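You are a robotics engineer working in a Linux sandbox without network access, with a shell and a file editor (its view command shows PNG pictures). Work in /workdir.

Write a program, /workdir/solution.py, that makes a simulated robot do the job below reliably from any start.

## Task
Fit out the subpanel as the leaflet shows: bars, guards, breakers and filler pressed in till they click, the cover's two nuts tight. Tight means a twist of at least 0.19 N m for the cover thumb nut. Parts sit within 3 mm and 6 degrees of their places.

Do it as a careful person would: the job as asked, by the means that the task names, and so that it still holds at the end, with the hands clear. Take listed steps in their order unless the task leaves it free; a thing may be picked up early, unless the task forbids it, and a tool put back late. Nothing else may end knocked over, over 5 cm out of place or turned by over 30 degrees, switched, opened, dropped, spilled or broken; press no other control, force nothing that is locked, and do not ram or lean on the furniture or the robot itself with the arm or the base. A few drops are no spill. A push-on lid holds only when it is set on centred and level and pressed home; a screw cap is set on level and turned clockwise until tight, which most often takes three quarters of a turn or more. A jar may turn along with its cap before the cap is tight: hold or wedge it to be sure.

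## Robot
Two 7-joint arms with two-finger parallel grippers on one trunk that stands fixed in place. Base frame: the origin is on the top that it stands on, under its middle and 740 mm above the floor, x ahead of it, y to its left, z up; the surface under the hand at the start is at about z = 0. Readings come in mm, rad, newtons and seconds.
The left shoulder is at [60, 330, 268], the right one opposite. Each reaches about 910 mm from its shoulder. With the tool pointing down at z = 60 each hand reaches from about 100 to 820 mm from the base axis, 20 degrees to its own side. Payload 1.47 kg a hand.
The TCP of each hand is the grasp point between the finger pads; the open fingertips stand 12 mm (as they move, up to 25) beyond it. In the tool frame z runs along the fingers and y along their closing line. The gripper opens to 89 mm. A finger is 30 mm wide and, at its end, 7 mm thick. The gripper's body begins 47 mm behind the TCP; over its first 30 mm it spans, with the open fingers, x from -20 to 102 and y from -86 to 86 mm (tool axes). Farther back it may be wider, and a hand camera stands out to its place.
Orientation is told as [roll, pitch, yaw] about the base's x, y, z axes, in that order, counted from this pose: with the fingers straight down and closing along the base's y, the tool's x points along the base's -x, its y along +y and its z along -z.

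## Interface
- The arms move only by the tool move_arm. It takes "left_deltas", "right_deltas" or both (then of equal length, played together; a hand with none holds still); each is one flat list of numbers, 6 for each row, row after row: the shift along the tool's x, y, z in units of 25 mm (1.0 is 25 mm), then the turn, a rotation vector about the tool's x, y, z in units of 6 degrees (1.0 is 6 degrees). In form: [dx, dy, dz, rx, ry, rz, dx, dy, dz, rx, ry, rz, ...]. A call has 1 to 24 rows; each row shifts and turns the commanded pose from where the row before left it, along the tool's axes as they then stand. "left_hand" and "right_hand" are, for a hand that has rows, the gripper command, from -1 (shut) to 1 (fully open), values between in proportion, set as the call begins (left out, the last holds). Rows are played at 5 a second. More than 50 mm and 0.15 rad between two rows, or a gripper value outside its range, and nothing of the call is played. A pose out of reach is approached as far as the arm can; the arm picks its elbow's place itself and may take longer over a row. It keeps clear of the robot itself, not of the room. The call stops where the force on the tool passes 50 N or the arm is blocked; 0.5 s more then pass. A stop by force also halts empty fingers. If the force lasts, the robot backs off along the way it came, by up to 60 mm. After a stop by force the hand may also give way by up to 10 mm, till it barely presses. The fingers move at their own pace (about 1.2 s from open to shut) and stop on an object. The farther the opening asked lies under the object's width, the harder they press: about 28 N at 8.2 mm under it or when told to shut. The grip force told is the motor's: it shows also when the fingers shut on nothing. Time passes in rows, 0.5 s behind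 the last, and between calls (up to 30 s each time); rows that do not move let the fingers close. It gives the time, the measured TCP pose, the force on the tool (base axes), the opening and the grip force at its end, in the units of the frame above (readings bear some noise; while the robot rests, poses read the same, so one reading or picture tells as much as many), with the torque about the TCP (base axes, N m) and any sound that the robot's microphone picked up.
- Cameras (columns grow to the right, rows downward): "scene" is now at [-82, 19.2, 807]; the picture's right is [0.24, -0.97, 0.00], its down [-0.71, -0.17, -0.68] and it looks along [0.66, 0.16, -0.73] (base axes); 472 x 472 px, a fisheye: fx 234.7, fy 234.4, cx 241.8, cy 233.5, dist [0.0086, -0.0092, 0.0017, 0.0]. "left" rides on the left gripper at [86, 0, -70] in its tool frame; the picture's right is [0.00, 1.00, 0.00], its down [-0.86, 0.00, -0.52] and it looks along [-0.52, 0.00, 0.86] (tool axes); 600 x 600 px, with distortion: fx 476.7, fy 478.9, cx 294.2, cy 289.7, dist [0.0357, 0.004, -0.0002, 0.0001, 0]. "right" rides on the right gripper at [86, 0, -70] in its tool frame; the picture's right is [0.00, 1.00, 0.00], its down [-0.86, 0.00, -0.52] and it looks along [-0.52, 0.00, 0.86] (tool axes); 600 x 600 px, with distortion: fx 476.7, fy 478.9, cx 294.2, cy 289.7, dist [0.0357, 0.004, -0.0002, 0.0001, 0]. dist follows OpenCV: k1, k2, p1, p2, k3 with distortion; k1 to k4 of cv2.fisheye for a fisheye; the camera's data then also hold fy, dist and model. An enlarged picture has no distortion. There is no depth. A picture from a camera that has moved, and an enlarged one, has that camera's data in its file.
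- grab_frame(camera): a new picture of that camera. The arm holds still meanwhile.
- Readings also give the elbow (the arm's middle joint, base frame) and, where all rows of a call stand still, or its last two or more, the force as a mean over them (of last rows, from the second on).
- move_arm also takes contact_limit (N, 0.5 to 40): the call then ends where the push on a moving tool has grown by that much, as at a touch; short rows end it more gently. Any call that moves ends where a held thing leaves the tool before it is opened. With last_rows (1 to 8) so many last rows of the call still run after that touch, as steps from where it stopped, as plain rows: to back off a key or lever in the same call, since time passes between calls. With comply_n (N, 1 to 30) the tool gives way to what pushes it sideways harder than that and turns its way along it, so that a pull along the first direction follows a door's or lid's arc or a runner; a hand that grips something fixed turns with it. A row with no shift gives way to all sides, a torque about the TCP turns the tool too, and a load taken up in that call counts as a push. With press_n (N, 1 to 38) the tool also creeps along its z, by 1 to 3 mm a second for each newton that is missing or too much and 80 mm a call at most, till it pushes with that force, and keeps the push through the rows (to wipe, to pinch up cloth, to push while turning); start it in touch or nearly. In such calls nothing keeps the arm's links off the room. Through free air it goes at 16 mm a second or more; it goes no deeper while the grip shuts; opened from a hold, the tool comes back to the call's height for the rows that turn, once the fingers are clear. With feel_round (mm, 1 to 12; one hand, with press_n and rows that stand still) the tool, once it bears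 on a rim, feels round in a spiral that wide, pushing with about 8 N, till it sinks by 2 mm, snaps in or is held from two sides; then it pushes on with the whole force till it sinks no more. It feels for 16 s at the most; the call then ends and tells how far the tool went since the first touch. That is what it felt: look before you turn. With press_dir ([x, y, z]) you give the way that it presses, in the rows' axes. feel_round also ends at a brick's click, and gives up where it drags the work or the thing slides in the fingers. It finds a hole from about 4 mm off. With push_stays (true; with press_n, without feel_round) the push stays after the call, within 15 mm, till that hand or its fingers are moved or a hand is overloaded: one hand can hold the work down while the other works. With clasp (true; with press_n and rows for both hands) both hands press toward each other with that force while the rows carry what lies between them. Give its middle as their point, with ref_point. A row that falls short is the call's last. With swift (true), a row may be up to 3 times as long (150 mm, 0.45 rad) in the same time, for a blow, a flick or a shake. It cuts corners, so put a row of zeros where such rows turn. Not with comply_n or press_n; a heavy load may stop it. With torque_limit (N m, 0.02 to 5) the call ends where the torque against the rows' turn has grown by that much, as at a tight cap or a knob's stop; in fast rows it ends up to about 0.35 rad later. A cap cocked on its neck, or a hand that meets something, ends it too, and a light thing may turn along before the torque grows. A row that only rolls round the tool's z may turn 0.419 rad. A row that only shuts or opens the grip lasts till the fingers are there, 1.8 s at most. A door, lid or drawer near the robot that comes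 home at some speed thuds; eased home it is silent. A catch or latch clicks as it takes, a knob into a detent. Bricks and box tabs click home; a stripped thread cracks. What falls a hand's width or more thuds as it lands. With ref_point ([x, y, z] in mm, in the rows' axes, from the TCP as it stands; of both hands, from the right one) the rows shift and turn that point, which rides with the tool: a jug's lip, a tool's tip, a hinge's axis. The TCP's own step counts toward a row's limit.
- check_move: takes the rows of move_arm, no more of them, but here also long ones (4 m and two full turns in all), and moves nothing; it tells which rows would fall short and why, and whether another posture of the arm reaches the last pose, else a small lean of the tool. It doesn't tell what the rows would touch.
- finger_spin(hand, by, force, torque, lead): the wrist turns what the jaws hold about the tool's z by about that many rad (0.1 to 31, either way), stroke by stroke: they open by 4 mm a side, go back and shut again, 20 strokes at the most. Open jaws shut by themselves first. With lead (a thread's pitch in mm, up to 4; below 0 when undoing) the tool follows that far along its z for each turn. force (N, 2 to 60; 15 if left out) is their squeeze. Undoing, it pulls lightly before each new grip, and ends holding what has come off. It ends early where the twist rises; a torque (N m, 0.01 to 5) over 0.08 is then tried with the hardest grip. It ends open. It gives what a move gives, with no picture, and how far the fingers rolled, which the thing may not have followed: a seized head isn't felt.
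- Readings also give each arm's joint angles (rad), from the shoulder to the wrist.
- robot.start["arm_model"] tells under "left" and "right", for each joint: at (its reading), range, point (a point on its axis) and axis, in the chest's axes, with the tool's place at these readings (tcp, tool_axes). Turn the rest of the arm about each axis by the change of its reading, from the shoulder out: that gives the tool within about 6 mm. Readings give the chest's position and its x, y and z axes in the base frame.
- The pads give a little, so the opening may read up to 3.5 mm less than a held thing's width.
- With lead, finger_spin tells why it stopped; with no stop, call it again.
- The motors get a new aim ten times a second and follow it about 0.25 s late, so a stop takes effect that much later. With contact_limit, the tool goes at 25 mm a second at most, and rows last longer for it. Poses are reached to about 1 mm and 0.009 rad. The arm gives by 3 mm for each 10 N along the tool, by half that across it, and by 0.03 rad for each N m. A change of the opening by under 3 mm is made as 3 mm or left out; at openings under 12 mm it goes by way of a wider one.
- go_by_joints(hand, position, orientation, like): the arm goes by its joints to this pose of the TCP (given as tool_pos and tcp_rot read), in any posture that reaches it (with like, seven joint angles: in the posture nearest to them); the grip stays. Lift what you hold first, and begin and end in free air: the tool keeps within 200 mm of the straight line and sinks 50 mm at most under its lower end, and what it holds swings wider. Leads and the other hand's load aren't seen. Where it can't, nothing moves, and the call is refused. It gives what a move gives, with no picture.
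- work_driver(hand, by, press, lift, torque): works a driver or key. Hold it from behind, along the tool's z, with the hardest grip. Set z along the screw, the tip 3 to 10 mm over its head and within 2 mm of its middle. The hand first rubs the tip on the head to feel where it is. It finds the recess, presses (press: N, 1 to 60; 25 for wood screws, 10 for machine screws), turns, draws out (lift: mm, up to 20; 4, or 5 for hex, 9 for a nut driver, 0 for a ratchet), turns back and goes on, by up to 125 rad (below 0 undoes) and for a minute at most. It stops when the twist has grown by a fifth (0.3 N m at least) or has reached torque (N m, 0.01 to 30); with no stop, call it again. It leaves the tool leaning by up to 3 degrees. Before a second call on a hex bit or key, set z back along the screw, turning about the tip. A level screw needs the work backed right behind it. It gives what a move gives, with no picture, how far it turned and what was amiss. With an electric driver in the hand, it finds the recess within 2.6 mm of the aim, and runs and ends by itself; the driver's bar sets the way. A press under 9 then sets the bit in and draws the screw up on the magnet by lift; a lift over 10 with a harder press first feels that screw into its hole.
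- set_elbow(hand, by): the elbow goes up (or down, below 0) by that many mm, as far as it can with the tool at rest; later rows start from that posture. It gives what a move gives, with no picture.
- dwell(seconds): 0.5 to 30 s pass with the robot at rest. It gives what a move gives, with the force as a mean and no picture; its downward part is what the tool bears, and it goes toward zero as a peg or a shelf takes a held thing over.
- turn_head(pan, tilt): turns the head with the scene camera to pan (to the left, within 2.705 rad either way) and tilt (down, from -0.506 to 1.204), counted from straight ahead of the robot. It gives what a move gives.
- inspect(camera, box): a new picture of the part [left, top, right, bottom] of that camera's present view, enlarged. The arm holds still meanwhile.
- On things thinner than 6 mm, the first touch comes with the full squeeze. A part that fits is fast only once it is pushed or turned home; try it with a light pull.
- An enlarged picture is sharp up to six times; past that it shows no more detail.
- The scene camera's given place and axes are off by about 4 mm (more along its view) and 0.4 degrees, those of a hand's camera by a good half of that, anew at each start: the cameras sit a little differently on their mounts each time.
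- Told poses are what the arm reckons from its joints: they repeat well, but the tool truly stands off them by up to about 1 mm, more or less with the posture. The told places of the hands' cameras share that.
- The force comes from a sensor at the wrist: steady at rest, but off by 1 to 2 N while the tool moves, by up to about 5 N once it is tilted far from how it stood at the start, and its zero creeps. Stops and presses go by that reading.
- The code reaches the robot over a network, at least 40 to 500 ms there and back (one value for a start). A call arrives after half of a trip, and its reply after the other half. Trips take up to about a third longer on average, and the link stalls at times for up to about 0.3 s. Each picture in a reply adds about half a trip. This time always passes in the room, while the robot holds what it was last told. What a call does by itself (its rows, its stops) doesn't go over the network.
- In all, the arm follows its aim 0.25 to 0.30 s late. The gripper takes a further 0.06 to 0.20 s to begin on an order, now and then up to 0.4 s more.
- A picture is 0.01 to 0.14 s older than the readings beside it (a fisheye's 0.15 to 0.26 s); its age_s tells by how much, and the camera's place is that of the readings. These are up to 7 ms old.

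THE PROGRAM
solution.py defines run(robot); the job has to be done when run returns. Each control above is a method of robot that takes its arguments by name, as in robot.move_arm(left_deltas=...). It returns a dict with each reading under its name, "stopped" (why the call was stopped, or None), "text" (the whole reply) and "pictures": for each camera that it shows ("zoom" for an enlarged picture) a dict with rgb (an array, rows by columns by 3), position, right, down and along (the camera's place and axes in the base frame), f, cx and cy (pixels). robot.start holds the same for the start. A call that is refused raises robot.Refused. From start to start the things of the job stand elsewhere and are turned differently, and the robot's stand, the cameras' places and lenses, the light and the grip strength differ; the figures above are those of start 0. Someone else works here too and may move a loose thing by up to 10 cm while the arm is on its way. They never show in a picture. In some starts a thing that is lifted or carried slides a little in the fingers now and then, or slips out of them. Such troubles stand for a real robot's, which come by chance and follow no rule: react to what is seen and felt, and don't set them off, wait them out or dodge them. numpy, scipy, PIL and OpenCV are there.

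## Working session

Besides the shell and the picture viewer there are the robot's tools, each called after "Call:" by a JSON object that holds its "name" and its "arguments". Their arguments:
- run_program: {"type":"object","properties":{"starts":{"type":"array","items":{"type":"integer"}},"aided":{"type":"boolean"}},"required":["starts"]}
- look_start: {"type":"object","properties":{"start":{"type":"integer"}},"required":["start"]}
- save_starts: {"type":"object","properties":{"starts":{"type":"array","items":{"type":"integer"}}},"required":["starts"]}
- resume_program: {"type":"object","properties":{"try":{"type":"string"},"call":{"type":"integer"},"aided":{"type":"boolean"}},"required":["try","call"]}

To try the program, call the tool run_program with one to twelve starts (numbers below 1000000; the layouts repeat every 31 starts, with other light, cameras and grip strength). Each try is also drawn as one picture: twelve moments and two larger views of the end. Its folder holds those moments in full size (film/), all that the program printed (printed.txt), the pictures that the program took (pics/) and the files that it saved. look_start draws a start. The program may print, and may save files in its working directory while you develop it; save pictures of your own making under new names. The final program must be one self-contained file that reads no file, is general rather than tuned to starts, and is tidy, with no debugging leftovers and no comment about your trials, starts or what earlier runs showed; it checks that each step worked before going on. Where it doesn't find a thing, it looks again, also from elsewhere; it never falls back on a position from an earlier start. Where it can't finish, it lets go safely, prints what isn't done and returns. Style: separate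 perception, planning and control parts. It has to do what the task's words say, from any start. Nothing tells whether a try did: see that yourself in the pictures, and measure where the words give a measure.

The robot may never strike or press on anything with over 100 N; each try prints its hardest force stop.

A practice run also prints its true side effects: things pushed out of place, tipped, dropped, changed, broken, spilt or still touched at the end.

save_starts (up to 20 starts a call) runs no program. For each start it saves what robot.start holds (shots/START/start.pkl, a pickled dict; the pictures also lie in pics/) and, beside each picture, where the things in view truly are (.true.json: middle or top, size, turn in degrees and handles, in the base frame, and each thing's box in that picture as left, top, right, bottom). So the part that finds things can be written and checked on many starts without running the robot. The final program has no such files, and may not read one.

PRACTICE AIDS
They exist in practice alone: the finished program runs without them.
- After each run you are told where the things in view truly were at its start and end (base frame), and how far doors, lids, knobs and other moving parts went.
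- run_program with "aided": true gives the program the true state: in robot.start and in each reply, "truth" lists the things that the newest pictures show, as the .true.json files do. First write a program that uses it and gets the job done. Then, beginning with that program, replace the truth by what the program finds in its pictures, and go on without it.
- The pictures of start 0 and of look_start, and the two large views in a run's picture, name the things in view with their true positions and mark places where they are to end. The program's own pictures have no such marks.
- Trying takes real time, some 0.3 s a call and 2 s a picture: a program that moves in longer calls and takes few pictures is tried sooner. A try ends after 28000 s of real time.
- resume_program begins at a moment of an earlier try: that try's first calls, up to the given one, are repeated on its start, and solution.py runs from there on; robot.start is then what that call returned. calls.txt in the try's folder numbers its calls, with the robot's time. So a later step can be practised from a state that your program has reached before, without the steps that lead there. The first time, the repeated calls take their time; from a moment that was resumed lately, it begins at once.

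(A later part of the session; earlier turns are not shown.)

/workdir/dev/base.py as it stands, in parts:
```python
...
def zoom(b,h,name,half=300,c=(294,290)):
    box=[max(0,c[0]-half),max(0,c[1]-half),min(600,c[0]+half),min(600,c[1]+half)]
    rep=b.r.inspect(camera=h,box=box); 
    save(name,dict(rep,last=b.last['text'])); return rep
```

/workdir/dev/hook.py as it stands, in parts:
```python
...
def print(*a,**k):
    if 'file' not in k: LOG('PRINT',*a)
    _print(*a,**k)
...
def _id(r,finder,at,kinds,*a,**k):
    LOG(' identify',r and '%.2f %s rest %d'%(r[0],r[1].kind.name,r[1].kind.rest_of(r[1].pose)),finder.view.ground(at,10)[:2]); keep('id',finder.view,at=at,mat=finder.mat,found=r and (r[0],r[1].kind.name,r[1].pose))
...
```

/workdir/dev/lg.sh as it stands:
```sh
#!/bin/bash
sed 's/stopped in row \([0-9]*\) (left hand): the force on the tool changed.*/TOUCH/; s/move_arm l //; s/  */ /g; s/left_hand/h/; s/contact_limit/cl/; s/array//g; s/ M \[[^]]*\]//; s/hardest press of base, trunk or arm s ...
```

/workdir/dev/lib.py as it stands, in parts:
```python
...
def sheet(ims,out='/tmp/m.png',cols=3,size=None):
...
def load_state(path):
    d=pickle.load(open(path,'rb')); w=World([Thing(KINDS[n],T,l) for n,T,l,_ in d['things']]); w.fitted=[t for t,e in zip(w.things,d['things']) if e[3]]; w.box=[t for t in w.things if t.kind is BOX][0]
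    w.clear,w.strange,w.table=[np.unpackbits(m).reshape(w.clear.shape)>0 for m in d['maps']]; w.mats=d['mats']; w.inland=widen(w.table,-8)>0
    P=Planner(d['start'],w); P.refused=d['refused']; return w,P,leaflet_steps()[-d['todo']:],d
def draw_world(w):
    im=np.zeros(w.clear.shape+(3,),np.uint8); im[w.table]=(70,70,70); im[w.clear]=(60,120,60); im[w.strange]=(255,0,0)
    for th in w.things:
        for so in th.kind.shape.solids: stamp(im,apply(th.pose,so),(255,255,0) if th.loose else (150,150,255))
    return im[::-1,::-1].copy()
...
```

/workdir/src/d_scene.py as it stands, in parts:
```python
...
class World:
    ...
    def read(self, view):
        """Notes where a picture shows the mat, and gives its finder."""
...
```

```bash
cd /workdir; dev/lg.sh 036_start67 | awk '/STEP ground bar/{f=1} f' | head -90 | cut -c1-300; echo; dev/lg.sh 029_start36 | awk '/STEP ground bar/{f=1} f' | head -30 | cut -c1-300
```

```text
[58 133s 582] STEP ground bar
[59 133s 617] check left hand would fall short: row 4 (row 4: the arm would meet the robot's body; short by 99.0 mm and 0.14 rad; no clear posture reaches the last pose from here)
[61 133s 646] check left hand would fall short: row 6 (row 6: the arm would meet the robot's body; short by 67.0 mm and 0.471 rad; no clear posture reaches the last pose from here)
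[63 133s 677] check left hand would fall short: row 4 (row 4: the arm would meet the robot's body; short by 79.0 mm and 0.105 rad; no clear posture reaches the last pose from here)
[66 133s 690] MOVE guard left from [200.59 350.33 9.5 ] r0 rest 0 lean 0>0 w 22/36 to [280. 60. 0.]
[67 162s 696] {'h': -0.19} p [419.6 228.5 275.7] F [-0.3 0.6 0.2] w 35.6 
[69 164s 701] REFUSED go_by_joints it found no way there; nothing moved {'position': ([189.6 , 344.37, 158.46]), 'like': ([ 0.72, -0.72, -0.48, 2.8 , 2.78, -1.03, -2.11])} [([ 0.53, -0.69, -0.34, 2.73, 1.88, -0.32, -1.75])]
[71 165s 706] REFUSED go_by_joints it found no way there; nothing moved {'position': ([189.6 , 344.37, 158.46]), 'like': ([ 0.72, -0.72, -0.48, 2.8 , 2.78, -1.03, -2.11])} [([ 0.65, -0.72, -0.42, 2.77, 2.3 , -0.69, -1.89])]
[73 166s 709] REFUSED go_by_joints it found no way there; nothing moved {'position': ([189.6 , 344.37, 158.46]), 'like': ([ 0.72, -0.72, -0.48, 2.8 , 2.78, -1.03, -2.11])} [([ 0.71, -0.73, -0.46, 2.79, 2.52, -0.87, -1.97])]
[75 168s 711] REFUSED go_by_joints it found no way there; nothing moved {'position': ([189.6 , 344.37, 158.46]), 'like': ([ 0.72, -0.72, -0.48, 2.8 , 2.78, -1.03, -2.11])} [([ 0.75, -0.74, -0.48, 2.81, 2.63, -0.96, -2. ])]
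[77 168s 714] REFUSED go_by_joints it found no way there; nothing moved {'position': ([189.6 , 344.37, 158.46]), 'like': ([ 0.72, -0.72, -0.48, 2.8 , 2.78, -1.03, -2.11])} [([ 0.78, -0.76, -0.5 , 2.81, 2.68, -1.01, -2.01])]
[77 168s 714] PRINT ground bar: the robot refused a move: it found no way there; nothing moved
[77 168s 714] STEP ground bar
[79 168s 729] MOVE red breaker left from [ 96.64 447.39 12. ] r1 rest 1 lean 38>38 w 72/86 to [311.03 600.77 12. ]
[80 175s 735] {'h': 0.93} p [207.3 353. 156.8] F [-0.1 0.6 0. ] w 85.5 
[85 183s 757] {'cl': 8} p [ 68.9 464.3 54.6] F [-0.3 0.6 0.1] w 85.5 
[86 183s 759] pregrasp red breaker 6 merit 0.82 moved [-0.43 0.54 1.5 ] 1.7
[86 183s 759] pregrasp red breaker 20 merit 0.82 moved [-0.43 0.54 1.5 ] 1.7
[86 183s 759] pregrasp red breaker 3 merit 0.75 moved [-0. -0.01 0.07] 0.1
[88 187s 768] {'cl': 8} p [ 68.9 465. 28.9] F [0. 0.4 0. ] w 85.5 
[89 188s 772] {'h': 0.35} p [ 68.9 464.9 28.9] F [-0.2 0.2 0.2] w 71.9 
[89 188s 773] CARRY red breaker low 141 len 335 direct 276 1
[91 191s 785] REFUSED go_by_joints it found no way there; nothing moved {'position': ([307.43, 603. , 166.94]), 'like': ([-0.55, -0.02, 0.04, 2.31, -0.59, 1.27, 2.38])} [([-1.96, -0.71, -0.11, 2.85, 0.26, 1.57, -2.66])]
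[95 204s 834] {'cl': 8} p [307.4 603.3 48.7] F [-0.2 0.6 -0.4] w 71.9 
[96 204s 837] {'cl': 8} p [307.1 603.3 43.9] F [ 0. 0.6 -0.2] w 71.9 
[97 204s 839] in hand red breaker [ 0.4 -0.09 0.48 0.12 -0.05 -0.04] sup 0.79 seen 143 [0.05 0.08 0.19]
[98 206s 844] {'cl': 8} p [308.2 603.1 33.7] F [ 0. 0.7 -0.2] w 71.9 
[99 208s 851] {'cl': 3} p [308.1 602.7 29. ] F [-0.1 0.1 1.1] w 71.9 TOUCH
[99 208s 851] TOUCH True [ 0.11 -0.02 4.93] False
[100 209s 855] {'h': 0.93} p [308.1 602.7 29. ] F [-0.2 0.5 0.8] w 85.5 
[101 210s 859] STEP ground bar
[101 210s 862] PRINT ground bar: there is no way to take the part
[103 218s 881] {'h': 1.0} p [308.4 602.5 104.1] F [-0.2 0.5 0.9] w 88.4 
[106 221s 901] identify 0.85 ground bar rest 1 [149.02 346.5 ]
[107 221s 912] identify 0.81 guard rest 0 [200.13 349.89]
[107 221s 912] reviewed [147.83 345.76 6.5 ] [('ground fault breaker', 1, ([276.14, 479.3 , 12. ])), ('ground bar', 1, ([146.89, 345.06, 6.5 ])), ('guard', 0, ([199.72, 349.59, 9.5 ]))] [('ground bar', [148.0, 345.0, 7.0], 90), ('lug guard', [200.0, 350.0, 10.0], 0), ('ground fault breaker', [277.0,
[107 221s 912] STEP ground bar
[108 221s 933] check left hand would fall short: row 3, 4, 5 (row 3: the arm would meet the robot's body; short by 19.0 mm and 0.192 rad; no clear posture reaches the last pose from here)
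[110 221s 960] check left hand would fall short: row 3 (row 3: the arm would meet the robot's body; short by 64.0 mm and 0.384 rad; no clear posture reaches the last pose from here)
[112 221s 972] check left hand would fall short: row 3 (row 3: joint 2, 4 at its end (1 is at the shoulder); short by 62.0 mm and 0.035 rad; no clear posture reaches the last pose from here; it does with the tool turned b
[113 221s 975] PRINT ground bar: there is no way to take the part
[116 248s 997] identify 0.85 ground bar rest 1 [148.99 346.55]
[117 248s 1008] identify 0.80 guard rest 0 [200.15 349.97]
[117 248s 1008] reviewed [146.89 345.06 6.5 ] [('ground fault breaker', 1, ([276.14, 479.3 , 12. ])), ('ground bar', 1, ([146.9 , 345.06, 6.5 ])), ('guard', 0, ([199.75, 349.74, 9.5 ]))] [('ground bar', [148.0, 345.0, 7.0], 90), ('lug guard', [200.0, 350.0, 10.0], 0), ('ground fault breaker', [277.0
[117 248s 1008] STEP ground bar
[118 248s 1030] check left hand would fall short: row 3, 4, 5 (row 3: the arm would meet the robot's body; short by 19.0 mm and 0.192 rad; no clear posture reaches the last pose from here)
[120 248s 1061] check left hand would fall short: row 3 (row 3: the arm would meet the robot's body; short by 64.0 mm and 0.384 rad; no clear posture reaches the last pose from here)
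[122 248s 1072] check left hand would fall short: row 2 (row 2: joint 2, 4 at its end (1 is at the shoulder); short by 62.0 mm and 0.017 rad; no clear posture reaches the last pose from here; it does with the tool turned b
[123 248s 1075] PRINT ground bar: there is no way to take the part
[126 276s 1103] identify 0.85 ground bar rest 1 [149.05 346.61]
[127 276s 1114] identify 0.80 guard rest 0 [200.13 350.03]
[127 276s 1114] reviewed [146.9 345.06 6.5 ] [('ground fault breaker', 1, ([276.14, 479.3 , 12. ])), ('ground bar', 1, ([146.9 , 345.07, 6.5 ])), ('guard', 0, ([199.74, 349.71, 9.5 ]))] [('ground bar', [148.0, 345.0, 7.0], 90), ('lug guard', [200.0, 350.0, 10.0], 0), ('ground fault breaker', [277.0,
[136 305s 1202] identify -0.48 filler rest 2 [-41.27 391.86]
[139 312s 1228] identify -0.75 main breaker rest 1 [198.87 378.98]
[142 322s 1252] STEP ground bar
[143 322s 1268] check left hand would fall short: row 5, 6 (row 5: the arm would meet the robot's body; short by 24.0 mm and 0.244 rad; no clear posture reaches the last pose from here)
[145 322s 1295] check left hand would fall short: row 5, 6 (row 5: the arm would meet the robot's body; short by 21.0 mm and 0.209 rad; no clear posture reaches the last pose from here)
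[147 322s 1323] check left hand would fall short: row 1, 2, 3 (row 1: the arm would meet the robot's body; short by 26.0 mm and 0.122 rad; no clear posture reaches the last pose from here)
[150 322s 1334] MOVE guard left from [200.8 348.86 9.5 ] r0 rest 0 lean 0>0 w 22/36 to [280. 60. 0.]
[151 350s 1340] {'h': -0.19} p [214.8 345.5 275.6] F [0.1 0.6 0.7] w 35.6 
[155 356s 1356] REFUSED go_by_joints it found no way there; nothing moved {'position': ([189.74, 343.02, 158.46]), 'like': ([ 0.73, -0.72, -0.48, 2.8 , 2.78, -1.03, -2.11])} [([ 0.64, -0.75, -0.34, 2.76, 2. , -0.31, -0.94])]
[157 357s 1360] REFUSED go_by_joints it found no way there; nothing moved {'position': ([189.74, 343.02, 158.46]), 'like': ([ 0.73, -0.72, -0.48, 2.8 , 2.78, -1.03, -2.11])} [([ 0.71, -0.75, -0.42, 2.79, 2.37, -0.68, -1.49])]
[159 358s 1364] REFUSED go_by_joints it found no way there; nothing moved {'position': ([189.74, 343.02, 158.46]), 'like': ([ 0.73, -0.72, -0.48, 2.8 , 2.78, -1.03, -2.11])} [([ 0.74, -0.74, -0.45, 2.8 , 2.56, -0.87, -1.77])]
[161 359s 1366] REFUSED go_by_joints it found no way there; nothing moved {'position': ([189.74, 343.02, 158.46]), 'like': ([ 0.73, -0.72, -0.48, 2.8 , 2.78, -1.03, -2.11])} [([ 0.76, -0.74, -0.47, 2.81, 2.65, -0.95, -1.91])]
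[163 360s 1368] REFUSED go_by_joints it found no way there; nothing moved {'position': ([189.74, 343.02, 158.46]), 'like': ([ 0.73, -0.72, -0.48, 2.8 , 2.78, -1.03, -2.11])} [([ 0.77, -0.74, -0.48, 2.81, 2.71, -1. , -1.98])]
[163 360s 1368] PRINT ground bar: the robot refused a move: it found no way there; nothing moved
[163 360s 1368] STEP ground bar
[163 360s 1371] PRINT ground bar: there is no way to take the part
[164 367s 1387] {'h': 1.0} p [206.6 348.1 157. ] F [0. 0.7 0.3] w 88.8 
[168 372s 1407] identify 0.82 ground bar rest 1 [149.75 345.57]
[169 372s 1423] identify 0.77 guard rest 0 [201.04 348.85]
[169 372s 1423] reviewed [148.13 344.42 6.5 ] [('ground fault breaker', 1, ([277.64, 479.82, 12. ])), ('ground bar', 1, ([146.4 , 345.17, 6.5 ])), ('guard', 0, ([199.31, 349.83, 9.5 ]))] [('ground bar', [148.0, 345.0, 7.0], 90), ('lug guard', [200.0, 350.0, 10.0], 0), ('ground fault breaker', [277.0
[169 372s 1423] STEP ground bar
[170 372s 1450] check left hand would fall short: row 2, 3, 4 (row 2: the arm would meet the robot's body; short by 6.0 mm and 0.052 rad; no clear posture reaches the last pose from here)
[172 372s 1481] check left hand would fall short: row 3, 4 (row 3: the arm would meet the robot's body; short by 17.0 mm and 0.14 rad; no clear posture reaches the last pose from here)
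[174 372s 1491] check left hand would fall short: row 2 (row 2: joint 2, 4 at its end (1 is at the shoulder); short by 59.0 mm and 0.14 rad; no clear posture reaches the last pose from here; it does with the tool turned by
[175 372s 1494] PRINT ground bar: there is no way to take the part
[178 403s 1520] identify 0.82 ground bar rest 1 [149.06 345.46]
[179 403s 1535] identify 0.80 guard rest 0 [199.55 349.83]
[179 403s 1535] reviewed [146.4 345.17 6.5 ] [('ground fault breaker', 1, ([277.64, 479.82, 12. ])), ('ground bar', 1, ([146.49, 345.16, 6.5 ])), ('guard', 0, ([199.37, 349.91, 9.5 ]))] [('ground bar', [148.0, 345.0, 7.0], 90), ('lug guard', [200.0, 350.0, 10.0], 0), ('ground fault breaker', [277.0,
[179 403s 1535] STEP ground bar
[180 403s 1562] check left hand would fall short: row 2, 3, 4 (row 2: the arm would meet the robot's body; short by 7.0 mm and 0.052 rad; no clear posture reaches the last pose from here)
[182 403s 1593] check left hand would fall short: row 3, 4 (row 3: the arm would meet the robot's body; short by 17.0 mm and 0.14 rad; no clear posture reaches the last pose from here)
[184 403s 1604] check left hand would fall short: row 2 (row 2: joint 2, 4 at its end (1 is at the shoulder); short by 59.0 mm and 0.14 rad; no clear posture reaches the last pose from here; it does with the tool turned by
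[185 403s 1607] PRINT ground bar: there is no way to take the part
[188 436s 1631] identify 0.82 ground bar rest 1 [149.04 345.4 ]
[189 436s 1647] identify 0.80 guard rest 0 [199.61 349.91]
[189 436s 1647] reviewed [146.49 345.16 6.5 ] [('ground fault breaker', 1, ([277.64, 479.82, 12. ])), ('ground bar', 1, ([146.54, 345.13, 6.5 ])), ('guard', 0, ([199.36, 349.9 , 9.5 ]))] [('ground bar', [148.0, 345.0, 7.0], 90), ('lug guard', [200.0, 350.0, 10.0], 0), ('ground fault breaker', [277.0
[189 436s 1647] STEP ground bar
[190 436s 1676] check left hand would fall short: row 2, 3, 4 (row 2: the arm would meet the robot's body; short by 7.0 mm and 0.052 rad; no clear posture reaches the last pose from here)

[60 122s 496] STEP ground bar
[61 122s 531] check left hand would fall short: row 5 (row 5: the arm would meet the robot's body; short by 65.0 mm and 0.384 rad; no clear posture reaches the last pose from here)
[63 122s 551] check left hand would fall short: row 5 (row 5: the arm would meet the robot's body; short by 65.0 mm and 0.384 rad; no clear posture reaches the last pose from here)
[65 122s 569] check left hand would fall short: row 5 (row 5: the arm would meet the robot's body; short by 72.0 mm and 0.419 rad; no clear posture reaches the last pose from here)
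[67 122s 581] check left hand would fall short: row 5 (row 5: the arm would meet the robot's body; short by 72.0 mm and 0.419 rad; no clear posture reaches the last pose from here)
[69 122s 605] check left hand would fall short: row 5 (row 5: the arm would meet the robot's body; short by 72.0 mm and 0.419 rad; no clear posture reaches the last pose from here)
[71 122s 633] check left hand would fall short: row 5 (row 5: the arm would meet the robot's body; short by 65.0 mm and 0.384 rad; no clear posture reaches the last pose from here)
[73 122s 640] check left hand would fall short: row 5 (row 5: the arm would meet the robot's body; short by 65.0 mm and 0.384 rad; no clear posture reaches the last pose from here)
[75 122s 646] check left hand would fall short: row 5 (row 5: the arm would meet the robot's body; short by 72.0 mm and 0.419 rad; no clear posture reaches the last pose from here)
[77 122s 650] check left hand would fall short: row 5 (row 5: the arm would meet the robot's body; short by 72.0 mm and 0.419 rad; no clear posture reaches the last pose from here)
[79 122s 662] check left hand would fall short: row 5 (row 5: the arm would meet the robot's body; short by 72.0 mm and 0.419 rad; no clear posture reaches the last pose from here)
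[80 122s 668] PRINT ground bar: there is no way to take the part
[84 170s 710] identify 0.76 guard rest 0 [200.02 348.68]
[85 170s 735] identify 0.80 ground bar rest 1 [148.77 345.4 ]
[85 170s 735] reviewed [146.95 344.36 6.5 ] [('red breaker', 1, ([ 95.64, 448.26, 12. ])), ('ground fault breaker', 1, ([276.23, 479.65, 12. ])), ('guard', 0, ([198.99, 349.84, 9.5 ])), ('ground bar', 1, ([146.19, 345.38, 6.5 ]))] [('ground bar', [148.0, 345.0, 7.0], 90), ('lug guard', [200.0, 350.0
[85 170s 735] STEP ground bar
[86 170s 760] check left hand would fall short: row 3, 4 (row 3: the arm would meet the robot's body; short by 18.0 mm and 0.14 rad; no clear posture reaches the last pose from here)
[88 170s 771] check left hand would fall short: row 3, 4 (row 3: the arm would meet the robot's body; short by 18.0 mm and 0.14 rad; no clear posture reaches the last pose from here)
[90 170s 789] check left hand would fall short: row 3, 4 (row 3: the arm would meet the robot's body; short by 18.0 mm and 0.14 rad; no clear posture reaches the last pose from here)
[92 170s 802] check left hand would fall short: row 3, 4 (row 3: the arm would meet the robot's body; short by 18.0 mm and 0.14 rad; no clear posture reaches the last pose from here)
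[94 170s 813] check left hand would fall short: row 3, 4 (row 3: the arm would meet the robot's body; short by 18.0 mm and 0.14 rad; no clear posture reaches the last pose from here)
[96 170s 817] check left hand would fall short: row 3, 4 (row 3: the arm would meet the robot's body; short by 18.0 mm and 0.14 rad; no clear posture reaches the last pose from here)
[97 170s 817] PRINT ground bar: there is no way to take the part
[100 210s 843] identify 0.76 guard rest 0 [199.23 349.84]
[101 210s 866] identify 0.80 ground bar rest 1 [148.8 345.69]
[101 210s 866] reviewed [146.19 345.38 6.5 ] [('red breaker', 1, ([ 95.68, 448.44, 12. ])), ('ground fault breaker', 1, ([276.23, 479.65, 12. ])), ('guard', 0, ([199.22, 349.79, 9.5 ])), ('ground bar', 1, ([146.4 , 345.36, 6.5 ]))] [('ground bar', [148.0, 345.0, 7.0], 90), ('lug guard', [200.0, 350.
[101 210s 866] STEP ground bar
[101 210s 867] PRINT ground bar: there is no way to take the part
[104 228s 899] identify 0.76 guard rest 0 [199.46 349.79]
[105 228s 920] identify 0.79 ground bar rest 1 [148.87 345.5 ]
```

```bash
cd /workdir; tail -12 runs/036_start89/calls.txt | cut -c1-420; grep -n "^ *9[23][0-9]" runs/036_start89/calls.txt | cut -c1-330 | head -14
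```

```text
939 2107.7 s go_by_joints
940 2107.9 s inspect
941 2125.0 s move_arm
942 2130.3 s go_by_joints
943 2131.2 s move_arm
944 2131.4 s inspect
945 2134.4 s move_arm
946 2135.3 s move_arm
947 2136.3 s move_arm
948 2137.2 s move_arm
949 2200.5 s finger_spin
950 2202.3 s go_by_joints
920:920 2023.3 s move_arm
921:921 2024.9 s move_arm
922:922 2026.3 s move_arm
923:923 2027.3 s move_arm
924:924 2070.1 s finger_spin
925:925 2071.3 s move_arm
926:926 2072.8 s move_arm
927:927 2077.0 s move_arm
928:928 2079.6 s go_by_joints
929:929 2082.3 s go_by_joints
930:930 2082.5 s inspect
931:931 2086.9 s go_by_joints
932:932 2087.1 s inspect
933:933 2093.1 s go_by_joints
```

```bash
cd /workdir; ls runs/036_start67 | head -30; dev/lg.sh 036_start67 | awk '/STEP right guard/{f=1} f' | head -60 | cut -c1-330; grep -h "check left" runs/036_start67/log.txt | cut -c1-400 | grep "tool turned" | head -3
```

```text
E.npy
calls.txt
end.pkl
film
film.png
k0031_id.pkl
k0032_id.pkl
k0033_id.pkl
k0034_id.pkl
k0035_id.pkl
k0036_id.pkl
k0037_id.pkl
k0038_id.pkl
k0039_id.pkl
k0040_id.pkl
k0041_id.pkl
k0044_id.pkl
k0045_id.pkl
k0046_id.pkl
k0049_id.pkl
k0050_id.pkl
k0053_id.pkl
k0054_id.pkl
k0058_id.pkl
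k0086_pre.pkl
k0097_hand.pkl
k0106_id.pkl
k0107_id.pkl
k0116_id.pkl
k0117_id.pkl
[331 773s 2766] STEP right guard
[332 773s 2772] check left hand would fall short: row 3 (row 3: joint 4 at its end (1 is at the shoulder); short by 61.0 mm and 0.122 rad; no clear posture reaches the last pose from here; it does with the tool turned by [
[335 773s 2782] MOVE guard left from [199.35 349.9 9.5 ] r0 rest 0 lean 0>0 w 22/36 to [280. 60. 0.]
[337 780s 2793] {'h': -0.19} p [395.5 230.5 156.3] F [-0.1 0.6 0.4] w 36.0 
[340 784s 2802] REFUSED go_by_joints it found no way there; nothing moved {'position': ([190.53, 345.2 , 152.96]), 'like': ([ 0.72, -0.71, -0.49, 2.81, 2.77, -1.01, -2.12])} [([ 0.55, -0.56, -0.29, 2.72, 1.74, -0.29, -1.22])]
[342 785s 2807] REFUSED go_by_joints it found no way there; nothing moved {'position': ([190.53, 345.2 , 152.96]), 'like': ([ 0.72, -0.71, -0.49, 2.81, 2.77, -1.01, -2.12])} [([ 0.63, -0.64, -0.39, 2.77, 2.26, -0.65, -1.68])]
[344 786s 2810] REFUSED go_by_joints it found no way there; nothing moved {'position': ([190.53, 345.2 , 152.96]), 'like': ([ 0.72, -0.71, -0.49, 2.81, 2.77, -1.01, -2.12])} [([ 0.7 , -0.68, -0.46, 2.79, 2.5 , -0.84, -1.88])]
[346 787s 2813] REFUSED go_by_joints it found no way there; nothing moved {'position': ([190.53, 345.2 , 152.96]), 'like': ([ 0.72, -0.71, -0.49, 2.81, 2.77, -1.01, -2.12])} [([ 0.73, -0.71, -0.48, 2.81, 2.62, -0.93, -1.97])]
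[348 788s 2817] REFUSED go_by_joints it found no way there; nothing moved {'position': ([190.53, 345.2 , 152.96]), 'like': ([ 0.72, -0.71, -0.49, 2.81, 2.77, -1.01, -2.12])} [([ 0.76, -0.73, -0.5 , 2.81, 2.68, -0.98, -2. ])]
[348 788s 2817] PRINT right guard: the robot refused a move: it found no way there; nothing moved
[348 788s 2817] STEP right guard
[349 788s 2830] check left hand would fall short: row 2, 3, 4, 5 (row 2: the arm would meet the robot's body; short by 18.0 mm and 0.262 rad; no clear posture reaches the last pose from here)
[350 788s 2833] PRINT right guard: there is no way to take the part
[351 798s 2852] {'h': 1.0} p [210.1 354.5 151.7] F [-0.2 0.4 0.5] w 88.8 
[355 802s 2878] identify 0.94 ground bar rest 1 [147.73 345.8 ]
[356 802s 2885] identify 0.79 guard rest 0 [199.86 350.43]
[356 802s 2885] reviewed [199.35 349.9 9.5 ] [('ground fault breaker', 1, ([276.75, 481.06, 12. ])), ('ground bar', 1, ([147.24, 346.08, 6.5 ])), ('guard', 0, ([200.1, 350.8, 9.5]))] [('ground bar', [148.0, 345.0, 7.0], 90), ('lug guard', [200.0, 350.0, 10.0], 0), ('ground fault breaker', [277.0, 480.0, 12.0], 90)]
[356 802s 2885] STEP right guard
[357 802s 2893] check left hand would fall short: row 4, 5, 6 (row 4: joint 2, 4 at its end (1 is at the shoulder); short by 4.0 mm and 0.035 rad; no clear posture reaches the last pose from here; it does with the tool tur
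[360 802s 2904] MOVE guard left from [200.1 350.8 9.5] r0 rest 0 lean 0>0 w 22/36 to [280. 60. 0.]
[361 811s 2911] {'h': -0.19} p [218.3 382.3 236. ] F [0. 0.4 0.9] w 36.0 
[363 813s 2917] REFUSED go_by_joints it found no way there; nothing moved {'position': ([191.28, 346.1 , 152.96]), 'like': ([ 0.71, -0.7 , -0.49, 2.81, 2.77, -1.01, -2.12])} [([ 0.06, -0.68, -0.27, 2.7 , 1.48, 0.36, -2.42])]
[365 815s 2923] REFUSED go_by_joints it found no way there; nothing moved {'position': ([191.28, 346.1 , 152.96]), 'like': ([ 0.71, -0.7 , -0.49, 2.81, 2.77, -1.01, -2.12])} [([ 0.42, -0.71, -0.39, 2.78, 2.04, -0.35, -2.17])]
[367 816s 2926] REFUSED go_by_joints it found no way there; nothing moved {'position': ([191.28, 346.1 , 152.96]), 'like': ([ 0.71, -0.7 , -0.49, 2.81, 2.77, -1.01, -2.12])} [([ 0.6 , -0.72, -0.45, 2.81, 2.37, -0.69, -2.1 ])]
[369 817s 2929] REFUSED go_by_joints it found no way there; nothing moved {'position': ([191.28, 346.1 , 152.96]), 'like': ([ 0.71, -0.7 , -0.49, 2.81, 2.77, -1.01, -2.12])} [([ 0.68, -0.72, -0.48, 2.81, 2.56, -0.85, -2.08])]
[371 818s 2933] REFUSED go_by_joints it found no way there; nothing moved {'position': ([191.28, 346.1 , 152.96]), 'like': ([ 0.71, -0.7 , -0.49, 2.81, 2.77, -1.01, -2.12])} [([ 0.71, -0.72, -0.49, 2.81, 2.65, -0.94, -2.08])]
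[371 818s 2933] PRINT right guard: the robot refused a move: it found no way there; nothing moved
[371 818s 2933] STEP right guard
[372 818s 2940] check left hand would fall short: row 2 (row 2: the arm would meet the robot's body; short by 5.0 mm and 0.0 rad; no clear posture reaches the last pose from here; it does with the tool turned by [0.227, 0.
[374 818s 2950] check left hand would fall short: row 2, 3, 4, 5 (row 2: the arm would meet the robot's body; short by 12.0 mm and 0.175 rad; no clear posture reaches the last pose from here)
[376 818s 2959] check left hand would fall short: row 3 (row 3: the arm would meet the robot's body; short by 39.0 mm and 0.367 rad; no clear posture reaches the last pose from here)
[377 818s 2963] PRINT right guard: there is no way to take the part
[378 831s 2981] {'h': 1.0} p [221.5 360.8 149.7] F [-0.1 0.1 0.3] w 88.8 
[382 836s 3002] identify 0.94 ground bar rest 1 [147.68 345.69]
[383 836s 3011] identify 0.79 guard rest 0 [199.81 350.32]
[383 836s 3011] reviewed [200.1 350.8 9.5] [('ground fault breaker', 1, ([276.68, 480.95, 12. ])), ('ground bar', 1, ([147.09, 345.96, 6.5 ])), ('guard', 0, ([199.88, 350.71, 9.5 ]))] [('ground bar', [148.0, 345.0, 7.0], 90), ('lug guard', [200.0, 350.0, 10.0], 0), ('ground fault breaker', [277.0, 480.0, 12.0], 90)]
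[385 845s 3029] STEP right guard
[386 845s 3036] check left hand would fall short: row 5 (row 5: joint 2, 4 at its end (1 is at the shoulder); short by 80.0 mm and 0.279 rad; no clear posture reaches the last pose from here; it does with the tool turned b
[389 845s 3047] MOVE guard left from [199.88 350.71 9.5 ] r0 rest 0 lean 0>0 w 22/36 to [280. 60. 0.]
[390 852s 3056] {'h': -0.19} p [379.3 660.4 275.7] F [-0.5 0.2 0.2] w 35.6 
[394 859s 3076] {'cl': 8} p [191.1 345.9 53.9] F [-0.4 0.2 0.4] w 35.6 
[395 859s 3078] pregrasp guard 6 merit 0.73 moved [-0.51 -0.92 0.78] 1.3
[395 859s 3078] pregrasp guard 20 merit 0.73 moved [-0.53 -0.94 0.75] 1.3
[397 862s 3085] {'cl': 8} p [190.5 345.5 34.2] F [-0.4 0.5 0.4] w 35.6 
[398 863s 3089] {'h': -0.78} p [190.4 345.5 34.1] F [-0.3 0.5 0.4] w 22.1 
[398 863s 3090] CARRY guard low 265 len 791 direct 308 3
[400 866s 3107] REFUSED go_by_joints it found no way there; nothing moved {'position': ([466.61, 253.09, 266.84]), 'like': ([ 0.82, -0.57, -0.31, 2.7 , 1.71, -0.32, -0.35])} [([ 1.29, -1.06, -0.7 , 2.85, 2.52, -1.29, -1.56])]
[403 869s 3121] REFUSED go_by_joints it found no way there; nothing moved {'position': ([407.18, 27.53, 272. ]), 'like': ([ 0.86, -0.44, -0.15, 2.62, 0.86, 0.29, 1.06])} [([ 0.81, -0.57, -0.3 , 2.7 , 1.72, -0.32, -0.34])]
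[405 870s 3128] REFUSED go_by_joints it found no way there; nothing moved {'position': ([407.18, 27.53, 272. ]), 'like': ([ 0.86, -0.44, -0.15, 2.62, 0.86, 0.29, 1.06])} [([ 0.83, -0.54, -0.27, 2.67, 1.52, -0.17, -0.01])]
[410 881s 3177] {'cl': 8} p [280.3 50.2 45. ] F [-0.1 0.3 0.7] w 22.1 
[411 881s 3179] in hand guard [ 0.73 -0.02 0.4 -0.01 -0.56 -0.08] sup 0.79 seen 33 [0.11 0.19 0.28]
[412 882s 3183] {'cl': 8} p [279.8 48.9 39.7] F [0. 0.3 0.6] w 22.1 
[413 884s 3190] {'cl': 3} p [280. 49. 34.1] F [-0.3 0.4 0.9] w 22.1 TOUCH
[413 884s 3190] TOUCH True [-0.03 -0.12 3.75] True
[414 886s 3195] {'h': -0.19} p [280. 49. 34.1] F [-0.3 0.6 0.8] w 36.3 
[417 892s 3212] {'h': 1.0} p [279.9 49.4 98.6] F [-0.1 0.4 0.3] w 88.8 
[419 894s 3221] STEP right guard
[421 894s 3225] MOVE guard left from [280. 60. 9.5] r0 final lean 0>0 w 22/36 to [395.68 185.53 39. ]
[422 897s 3231] {'h': -0.19} p [210.8 317.7 275.8] F [-0.3 0.3 0.5] w 36.0 
[425 903s 3245] {'cl': 8} p [279.8 59.7 54.4] F [-0.1 0.3 0.7] w 36.0 
[112 221s 972]   check left hand would fall short: row 3 (row 3: joint 2, 4 at its end (1 is at the shoulder); short by 62.0 mm and 0.035 rad; no clear posture reaches the last pose from here; it does with the tool turned b
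[122 248s 1072]   check left hand would fall short: row 2 (row 2: joint 2, 4 at its end (1 is at the shoulder); short by 62.0 mm and 0.017 rad; no clear posture reaches the last pose from here; it does with the tool turned b
[174 372s 1491]   check left hand would fall short: row 2 (row 2: joint 2, 4 at its end (1 is at the shoulder); short by 59.0 mm and 0.14 rad; no clear posture reaches the last pose from here; it does with the tool turned by
```

```bash
cd /workdir; export OMP_NUM_THREADS=1 OPENBLAS_NUM_THREADS=1; cat > /tmp/t2.py <<'EOF'
exec(open('/workdir/dev/lib.py').read())
import glob
fs=sorted(glob.glob('/workdir/runs/036_start67/k01[0-1]*_id.pkl')); print(fs)
w,P,todo,d=load_state('/workdir/runs/036_start67/s0107.pkl')
ims=[]
for f in sorted(glob.glob('/workdir/runs/036_start67/pics/*zoom.png')):
    n=int(os.path.basename(f).split('_')[0])
    if 95<=n<=103: ims.append(cv2.imread(f)[...,::-1]); print(f)
im=draw_world(w); print(im.shape)
sheet(ims[:3]+[im],'/tmp/m.png',2,700)
print(P.arms['left'].low,P.arms['left'].high)
EOF
python3 /tmp/t2.py
```

```text
['/workdir/runs/036_start67/k0106_id.pkl', '/workdir/runs/036_start67/k0107_id.pkl', '/workdir/runs/036_start67/k0116_id.pkl', '/workdir/runs/036_start67/k0117_id.pkl']
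(500, 1000, 3)
[-2.99 -1.96 -2.99  0.01 -2.99 -1.6  -2.99] [2.99 2.   2.99 3.1  2.99 3.05 2.99]
```

View /tmp/m.png

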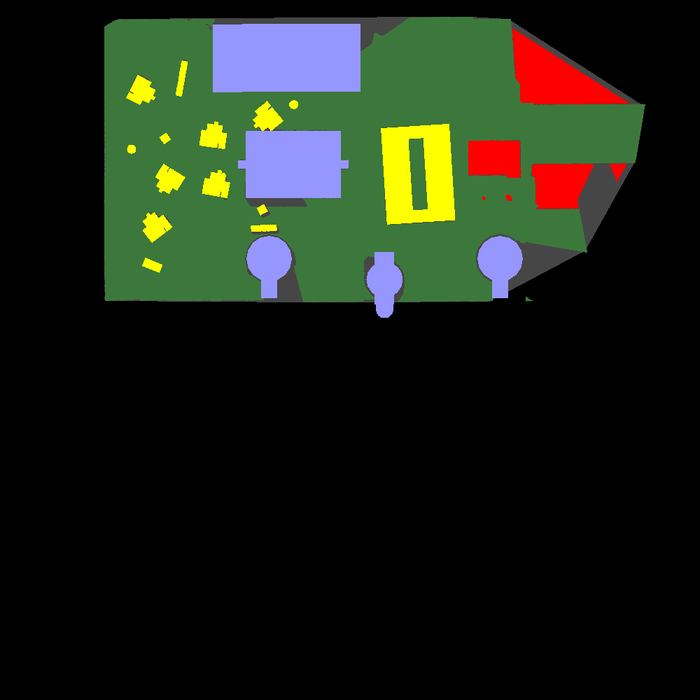

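```bash
cd /workdir; sed -n 1,226p src/b_models.py
```

```text
# =============================================================================
# Models: the subpanel, its parts, the leaflet's steps and the gripper.
# The box's x runs to the robot's right and its y away from the robot.
# =============================================================================

SIDES = (-1, 1)


def span(half, middle=0.0):
    return middle - half, middle + half


def ring(middle, radius, normal, sides=10):
    """The rim of a hole, as lines drawn on a face."""
    spoke = radius * np.roll(normal, 1)
    points = [middle + apply(turn(normal, 2 * math.pi * k / sides), spoke) for k in range(sides)]
    return [(points[k - 1], points[k], normal) for k in range(sides)]


class Kind:
    """A sort of thing: how it looks, how it can lie, and between which faces it can be pinched.

    painted: (paint, solid) pairs.
    ups: the directions in it that can point up when it lies still; so many of the first are the usual ones.
    repeat: how often it looks the same in a full turn about its z.
    pinches: (axis, block): the block's two faces across that axis take the fingers.
    flips: axes about which half a turn leaves its outline nearly the same.
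    pitch: a shift along its x that leaves most of its edges where they were.
    bulk: the solids that the arms keep clear of, if these are more than it has.
    """

    def __init__(self, name, painted, ups=(Z,), usual=1, repeat=1, pinches=(), flips=(), marks=(), piece=6.0, pitch=0, bulk=None):
        self.name, self.usual, self.repeat, self.pinches = name, usual, repeat, pinches
        self.paints = [paint for paint, _ in painted]
        self.shape = Shape([solid for _, solid in painted], piece, marks)
        self.middle = (self.shape.low + self.shape.high) / 2
        self.radius = norm(self.shape.corners - self.middle).max()
        self.twins = [turn(Z, 2 * math.pi * k / repeat) for k in range(repeat)]
        self.slides = [shift(s * pitch) for s in SIDES if pitch]
        self.aliases = self.slides + [pose(self.middle) @ turn(axis, math.pi) @ pose(-self.middle) for axis in flips]
        self.bulk = bulk or self.shape.solids
        self.rests = [self.grounded(righting(up)) for up in unit(np.array(ups))]

    def grounded(self, T):
        """A pose turned like this one, in which the thing lies on the table over the origin."""
        middle = apply(T, self.middle)
        return shift(-middle[0], -middle[1], -apply(T, self.shape.corners)[:, 2].min()) @ T

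    def settled(self, T):
        """This pose, or the rest on the table that it is very near to."""
        up = max(((rest @ twin)[2, :3] for rest in self.rests for twin in self.twins), key=T[2, :3].dot)
        rest = shift(*apply(T, self.middle)[:2]) @ self.grounded(righting(T[:3, :3] @ up) @ T)
        return rest if self.gap(rest, T) < 2.5 else T

    def gap(self, A, B):
        """How far a thing's corners move, at most, between two poses."""
        return min(norm(apply(A @ twin - B, self.shape.corners)).max() for twin in self.twins)

    def rest_of(self, T):
        """The number of the rest that a thing in this pose is nearest to."""
        return int(np.argmax([max((T @ twin)[2, :3] @ rest[2, :3] for twin in self.twins) for rest in self.rests]))


def breaker(name, half, body, handle, button=False):
    foot = [(-half, 14), (half, 14)] + [(s * (half - inset), z) for s in SIDES for inset, z in ((0, 2.5), (2.3, 0))]
    casing, nose = block(span(half), span(36), (14, 44), 1.2), block(span(half), span(21), (44, 64), 1.2)
    lever = block(span(half - 3), (-2, 7), (64, 73), 1.2)
    painted = [(body, extrude(1, (-36, 13.8), foot)), (body, extrude(1, (18.2, 36), foot)),
               (body, casing), (body, nose), (handle, lever)]
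    if button:
        painted.append(("button", block(span(5), (9.5, 17.5), (64, 67), 0.6)))
    whole = block(span(half), span(36), (0, 44))
    pinches = [(1, whole), (1, nose), (0, whole), (0, block(span(half), span(21), (0, 64)))]
    pinches += [(2, block(span(half - 2), ys, (0, top))) for ys, top in (((-21, -2), 64), ((-2, 7), 73), ((-36, -22), 44), ((22, 36), 44))]
    return Kind(name, painted, (Z, X, -X, Y, -Y), 3, 1, pinches, [Z])


def bar(name, screws, paint):
    body, places = block(span(7 * screws + 1), span(6.5), (0, 16), 1.2), 14 * np.arange(screws) - 7 * (screws - 1)
    heads = [lathe(x, 0, [(3.9, 16), (3.9, 16.9)], 10) for x in places]
    holes = [line for x in places for s in SIDES for line in ring((x, s * 6.5, 8), 2.1, s * Y, 8)]
    return Kind(name, [(paint, solid) for solid in [body] + heads], (Z, Y, X, -Z), 2, 2, [(axis, body) for axis in range(3)], [X], holes, pitch=14)


def tray(x, y, inner, floor, top, wall, lead, deep):
    """A holder on its pedestal: four walls, each with a sloping lead-in."""
    def section(middle, half, s):
        return [(middle + s * (half + out), z) for out, z in ((0, floor), (wall, floor), (wall, top), (lead, top), (0, top - deep))]
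    solids = [block(span(inner[0] + wall, x), span(inner[1] + wall, y), (4, floor), 1)]
    for s in SIDES:
        solids += [extrude(0, span(inner[0], x), section(y, inner[1], s)),
                   extrude(1, span(inner[1] + wall, y), section(x, inner[0], s))]
    return solids


def bay(number):
    return (number - 4.5) * 25.4


RIM, PLATE = 66.0, 4.0  # the height of the box, and the thickness of its cover
HOLDERS, LUGS, STUDS = [(35, -66), (-60, 66)], [(30, 66), (75, 66)], [(116, 56), (-116, -70)]


def box():
    solids = [block(span(131), span(91), (0, 4))]
    for s in SIDES:
        solids += [block(span(135), (s * 91, s * 95), (0, RIM + 0.3)), block((s * 131, s * 135), span(91), (0, RIM + 0.3)),
                   block((s * 135, s * 157), span(11), (0, 3))]
    solids += tray(0, 0, (101.9, 36.6), 19, 30, 5, 2, 3)
    solids += [extrude(1, span(36.6), [(bay(k + 0.5) + dx, z) for dx, z in ((-2.45, 19), (2.45, 19), (0, 21.6))]) for k in range(2, 8)]
    solids += [extrude(0, span(7, bay(k)), [(14.75, 19), (17.25, 19), (17.25, 28), (16, 31), (14.75, 28)]) for k in range(1, 9)]
    for (x, y), half in zip(HOLDERS, (36.5, 50.5)):
        solids += tray(x, y, (half, 7), 37, 41, 3.5, 1.8, 2)
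    for x, y in LUGS:
        solids += [block(span(12, x), span(12, y), (4, 39), 1),
                   np.vstack([block(span(a, x), span(b, y), (39, top)) for a, b, top in ((7, 5, 51), (5, 7, 51), (5, 5, 53))])]
    for x, y in STUDS:
        solids += [lathe(x, y, [(7, 4), (7, RIM)]), lathe(x, y, [(3, RIM), (3, 82), (2, 83)])]
    return Kind("box", [("steel", solid) for solid in solids], piece=7.93)


def cover():
    plate = [block(span(137), (s * 22.2, s * 97), (0, PLATE)) for s in SIDES]
    plate += [block((s * 103, s * 137), span(22.2), (0, PLATE)) for s in SIDES]
    handle = block(span(28), (-50, -38), (PLATE - 2, 22), 2)
    marks = [line for x, y in STUDS for line in ring((x, y, PLATE), 4, Z, 12)]
    return Kind("cover", [("grey", solid) for solid in plate] + [("dark", handle)], pinches=[(1, handle)], marks=marks, piece=9.0)


def guard():
    walls = [block(span(11), (s * 7.4, s * 11), (0, 15)) for s in SIDES] + [block((s * 7.4, s * 11), span(7.4), (0, 15)) for s in SIDES]
    painted = [("yellow", solid) for solid in walls + [block(span(11), span(11), (15, 19), 0.9)]]
    return Kind("guard", painted, (Z, X, -Z), 1, 4, [(axis, block(span(11), span(11), (0, 19))) for axis in (0, 1)], piece=5.0)


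def nut():
    painted = [("brass", lathe(0, 0, [(12, 4.5), (12, 14)], 24)), ("brass", lathe(0, 0, [(7.7, 0), (7.7, 4.5)], 20))]
    pinches = [(1, block(span(4), span(12), (4.5, 14))), (2, block(span(6), span(6), (0, 14)))]
    return Kind("nut", painted, (Z, X, -Z), 1, 36, pinches, marks=ring((0, 0, 0), 4, -Z) + ring((0, 0, 14), 4, Z))


def filler():
    plug, handle = block(span(10.5), span(21.6), (0, 6)), block(span(6), span(16), (8, 18), 1.2)
    painted = [("dark", plug), ("dark", block(span(12), span(26), (6, 8))), ("dark", handle)]
    pinches = [(axis, solid) for axis in (0, 1) for solid in (handle, block(span(12), span(26), (4, 10)))]
    return Kind("filler", painted, (Z, (0.88, 0, -0.47), (0.97, 0, 0.24), -Z), 1, 2, pinches, piece=5.0)


BOX, COVER, GUARD, NUT, FILLER = box(), cover(), guard(), nut(), filler()
GROUND_BAR, NEUTRAL_BAR = BARS = bar("ground bar", 5, "brass"), bar("neutral bar", 7, "silver")
MAIN = breaker("main breaker", 25, "dark", "white")
BLUE = breaker("blue breaker", 12, "dark", "blue")
RED = breaker("red breaker", 12, "grey", "red")
FAULT = breaker("ground fault breaker", 12, "white", "dark", button=True)
SLIM_BREAKERS = [BLUE, RED, FAULT]  # these differ in little but their colours
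BREAKERS = [MAIN] + SLIM_BREAKERS
LEAFLET = Kind("leaflet", [("white", extrude(0, span(210), [(-96, 0), (-93, 0), (57, 265), (60, 265)])),
                           ("grey", block(span(210), (-92, 96), (0, 3)))], piece=20.0,
               bulk=[extrude(0, span(220), [(-96, 0), (62, 275), (75, 275), (100, 0)])])
COLUMN = Kind("arm's foot", [("white", lathe(0, 0, [(64, 0), (64, 12)])), ("white", lathe(0, 0, [(50, 12), (50, 330)])),
                             ("white", block((-112, -50), span(22), (15, 70)))], piece=50.0)
MAST = Kind("mast", [("grey", lathe(0, 0, [(51, 0), (51, 50)])), ("dark", block((-70, 78), span(27), (50, 130))),
                     ("dark", np.vstack([lathe(-5, 0, [(24, 130)]), lathe(-85, 0, [(24, 850)])]))], piece=100.0)
PARTS = [GROUND_BAR, NEUTRAL_BAR, GUARD, MAIN, BLUE, RED, FAULT, NUT, FILLER]

WIDEST = 89.0
CAMERA = pose((86, 0, -70), turn(Y, -0.5434)[:3, :3] @ turn(Z, math.pi / 2)[:3, :3])  # in the tool's frame
PAD = 15.5  # half the width of a finger


def fingertip(width):
    """How far the fingertips stand beyond the TCP at this opening."""
    return math.sqrt(55 ** 2 - (width / 2 - 8.9) ** 2) - 29.5


def fingers(width):
    tip, inner = fingertip(width), width / 2
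    solids = []
    for s in SIDES:
        solids += [block(span(PAD), (s * inner, s * (inner + 7)), (tip - 42, tip)),
                   block(span(8.5), (s * (inner + 7), s * (inner + 13)), (tip - 46, tip - 10))]
    return solids


def hand(width):
    """The gripper behind its fingers, with its camera."""
    tip, inner = fingertip(width), width / 2
    link = [(inner + 5, tip - 42), (inner + 16, tip - 42), (inner + 38, tip - 65), (inner + 48, tip - 76), (inner + 36, tip - 86), (inner, tip - 70)]
    camera = block((73, 117), span(14), (-100, -62))
    return [extrude(0, span(12), [(s * y, z) for y, z in link]) for s in SIDES] + [
        np.vstack([block(span(22), span(50), (-60, -47)), block(span(38), span(45), (-150, -130))]),
        block((-58, -32), span(16), (-120, -82)), camera, np.vstack([block((80, 95), span(8), (-100, -85)), block((30, 40), span(8), (-135, -120))])]


def about_pads(T):
    """A motion about the middle of the pads, in the tool's frame."""
    return shift(z=15) @ T @ shift(z=-15)


def hanging(position, yaw, lean=0.0):
    """A tool pose with the camera toward yaw; lean tips the fingers toward the camera's side."""
    return pose(position) @ turn(Z, yaw) @ turn(X, math.pi) @ turn(Y, lean)


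Grip = namedtuple("Grip", "tool width")  # the tool's pose in the thing's frame, and the thing's width there
Step = namedtuple("Step", "name kind seat grips aside", defaults=[0])  # aside: 1 if its only neighbour is on its left


def from_above(width, tip, places, yaws=(0, math.pi)):
    """Grips with the fingertips at this height of a part, which leave them room at its seat."""
    return [Grip(hanging((x, y, tip + fingertip(width)), yaw), width) for x, y in places for yaw in yaws]


def leaflet_steps():
    along_bar = from_above(13, 6, [(x, 0) for x in (0, -10, 10, -20, 20)])
    steps = [Step(kind.name, kind, shift(*at, 37), along_bar) for kind, at in zip(BARS, HOLDERS)]
    steps += [Step(f"{which} guard", GUARD, shift(*at, 39), from_above(22, 5, [(0, 0)], (math.pi / 2, -math.pi / 2)))
              for which, at in zip(("left", "right"), LUGS)]
    steps += [Step(f"{kind.name} in bay {int(n)}", kind, shift(bay(n), 0, 19), from_above(42, 46, [(5 * aside, 0)]), aside)
              for kind, n, aside in ((MAIN, 1.5, 0), (BLUE, 3, 1), (BLUE, 6, 0), (RED, 4, 1), (RED, 5, 0), (FAULT, 7, 1))]
    steps += [Step(COVER.name, COVER, shift(z=RIM), from_above(12, 6.5, [(0, -44)]))]
    steps += [Step(f"{which} nut", NUT, shift(*at, RIM + PLATE), from_above(24, 3.5, [(0, 0)], np.arange(4) * math.pi / 2))
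              for which, at in zip(("far", "near"), STUDS)]
    return steps + [Step(FILLER.name, FILLER, shift(bay(8), 0, RIM), from_above(32, 9.5, [(4.5, 0)]), 1)]
```

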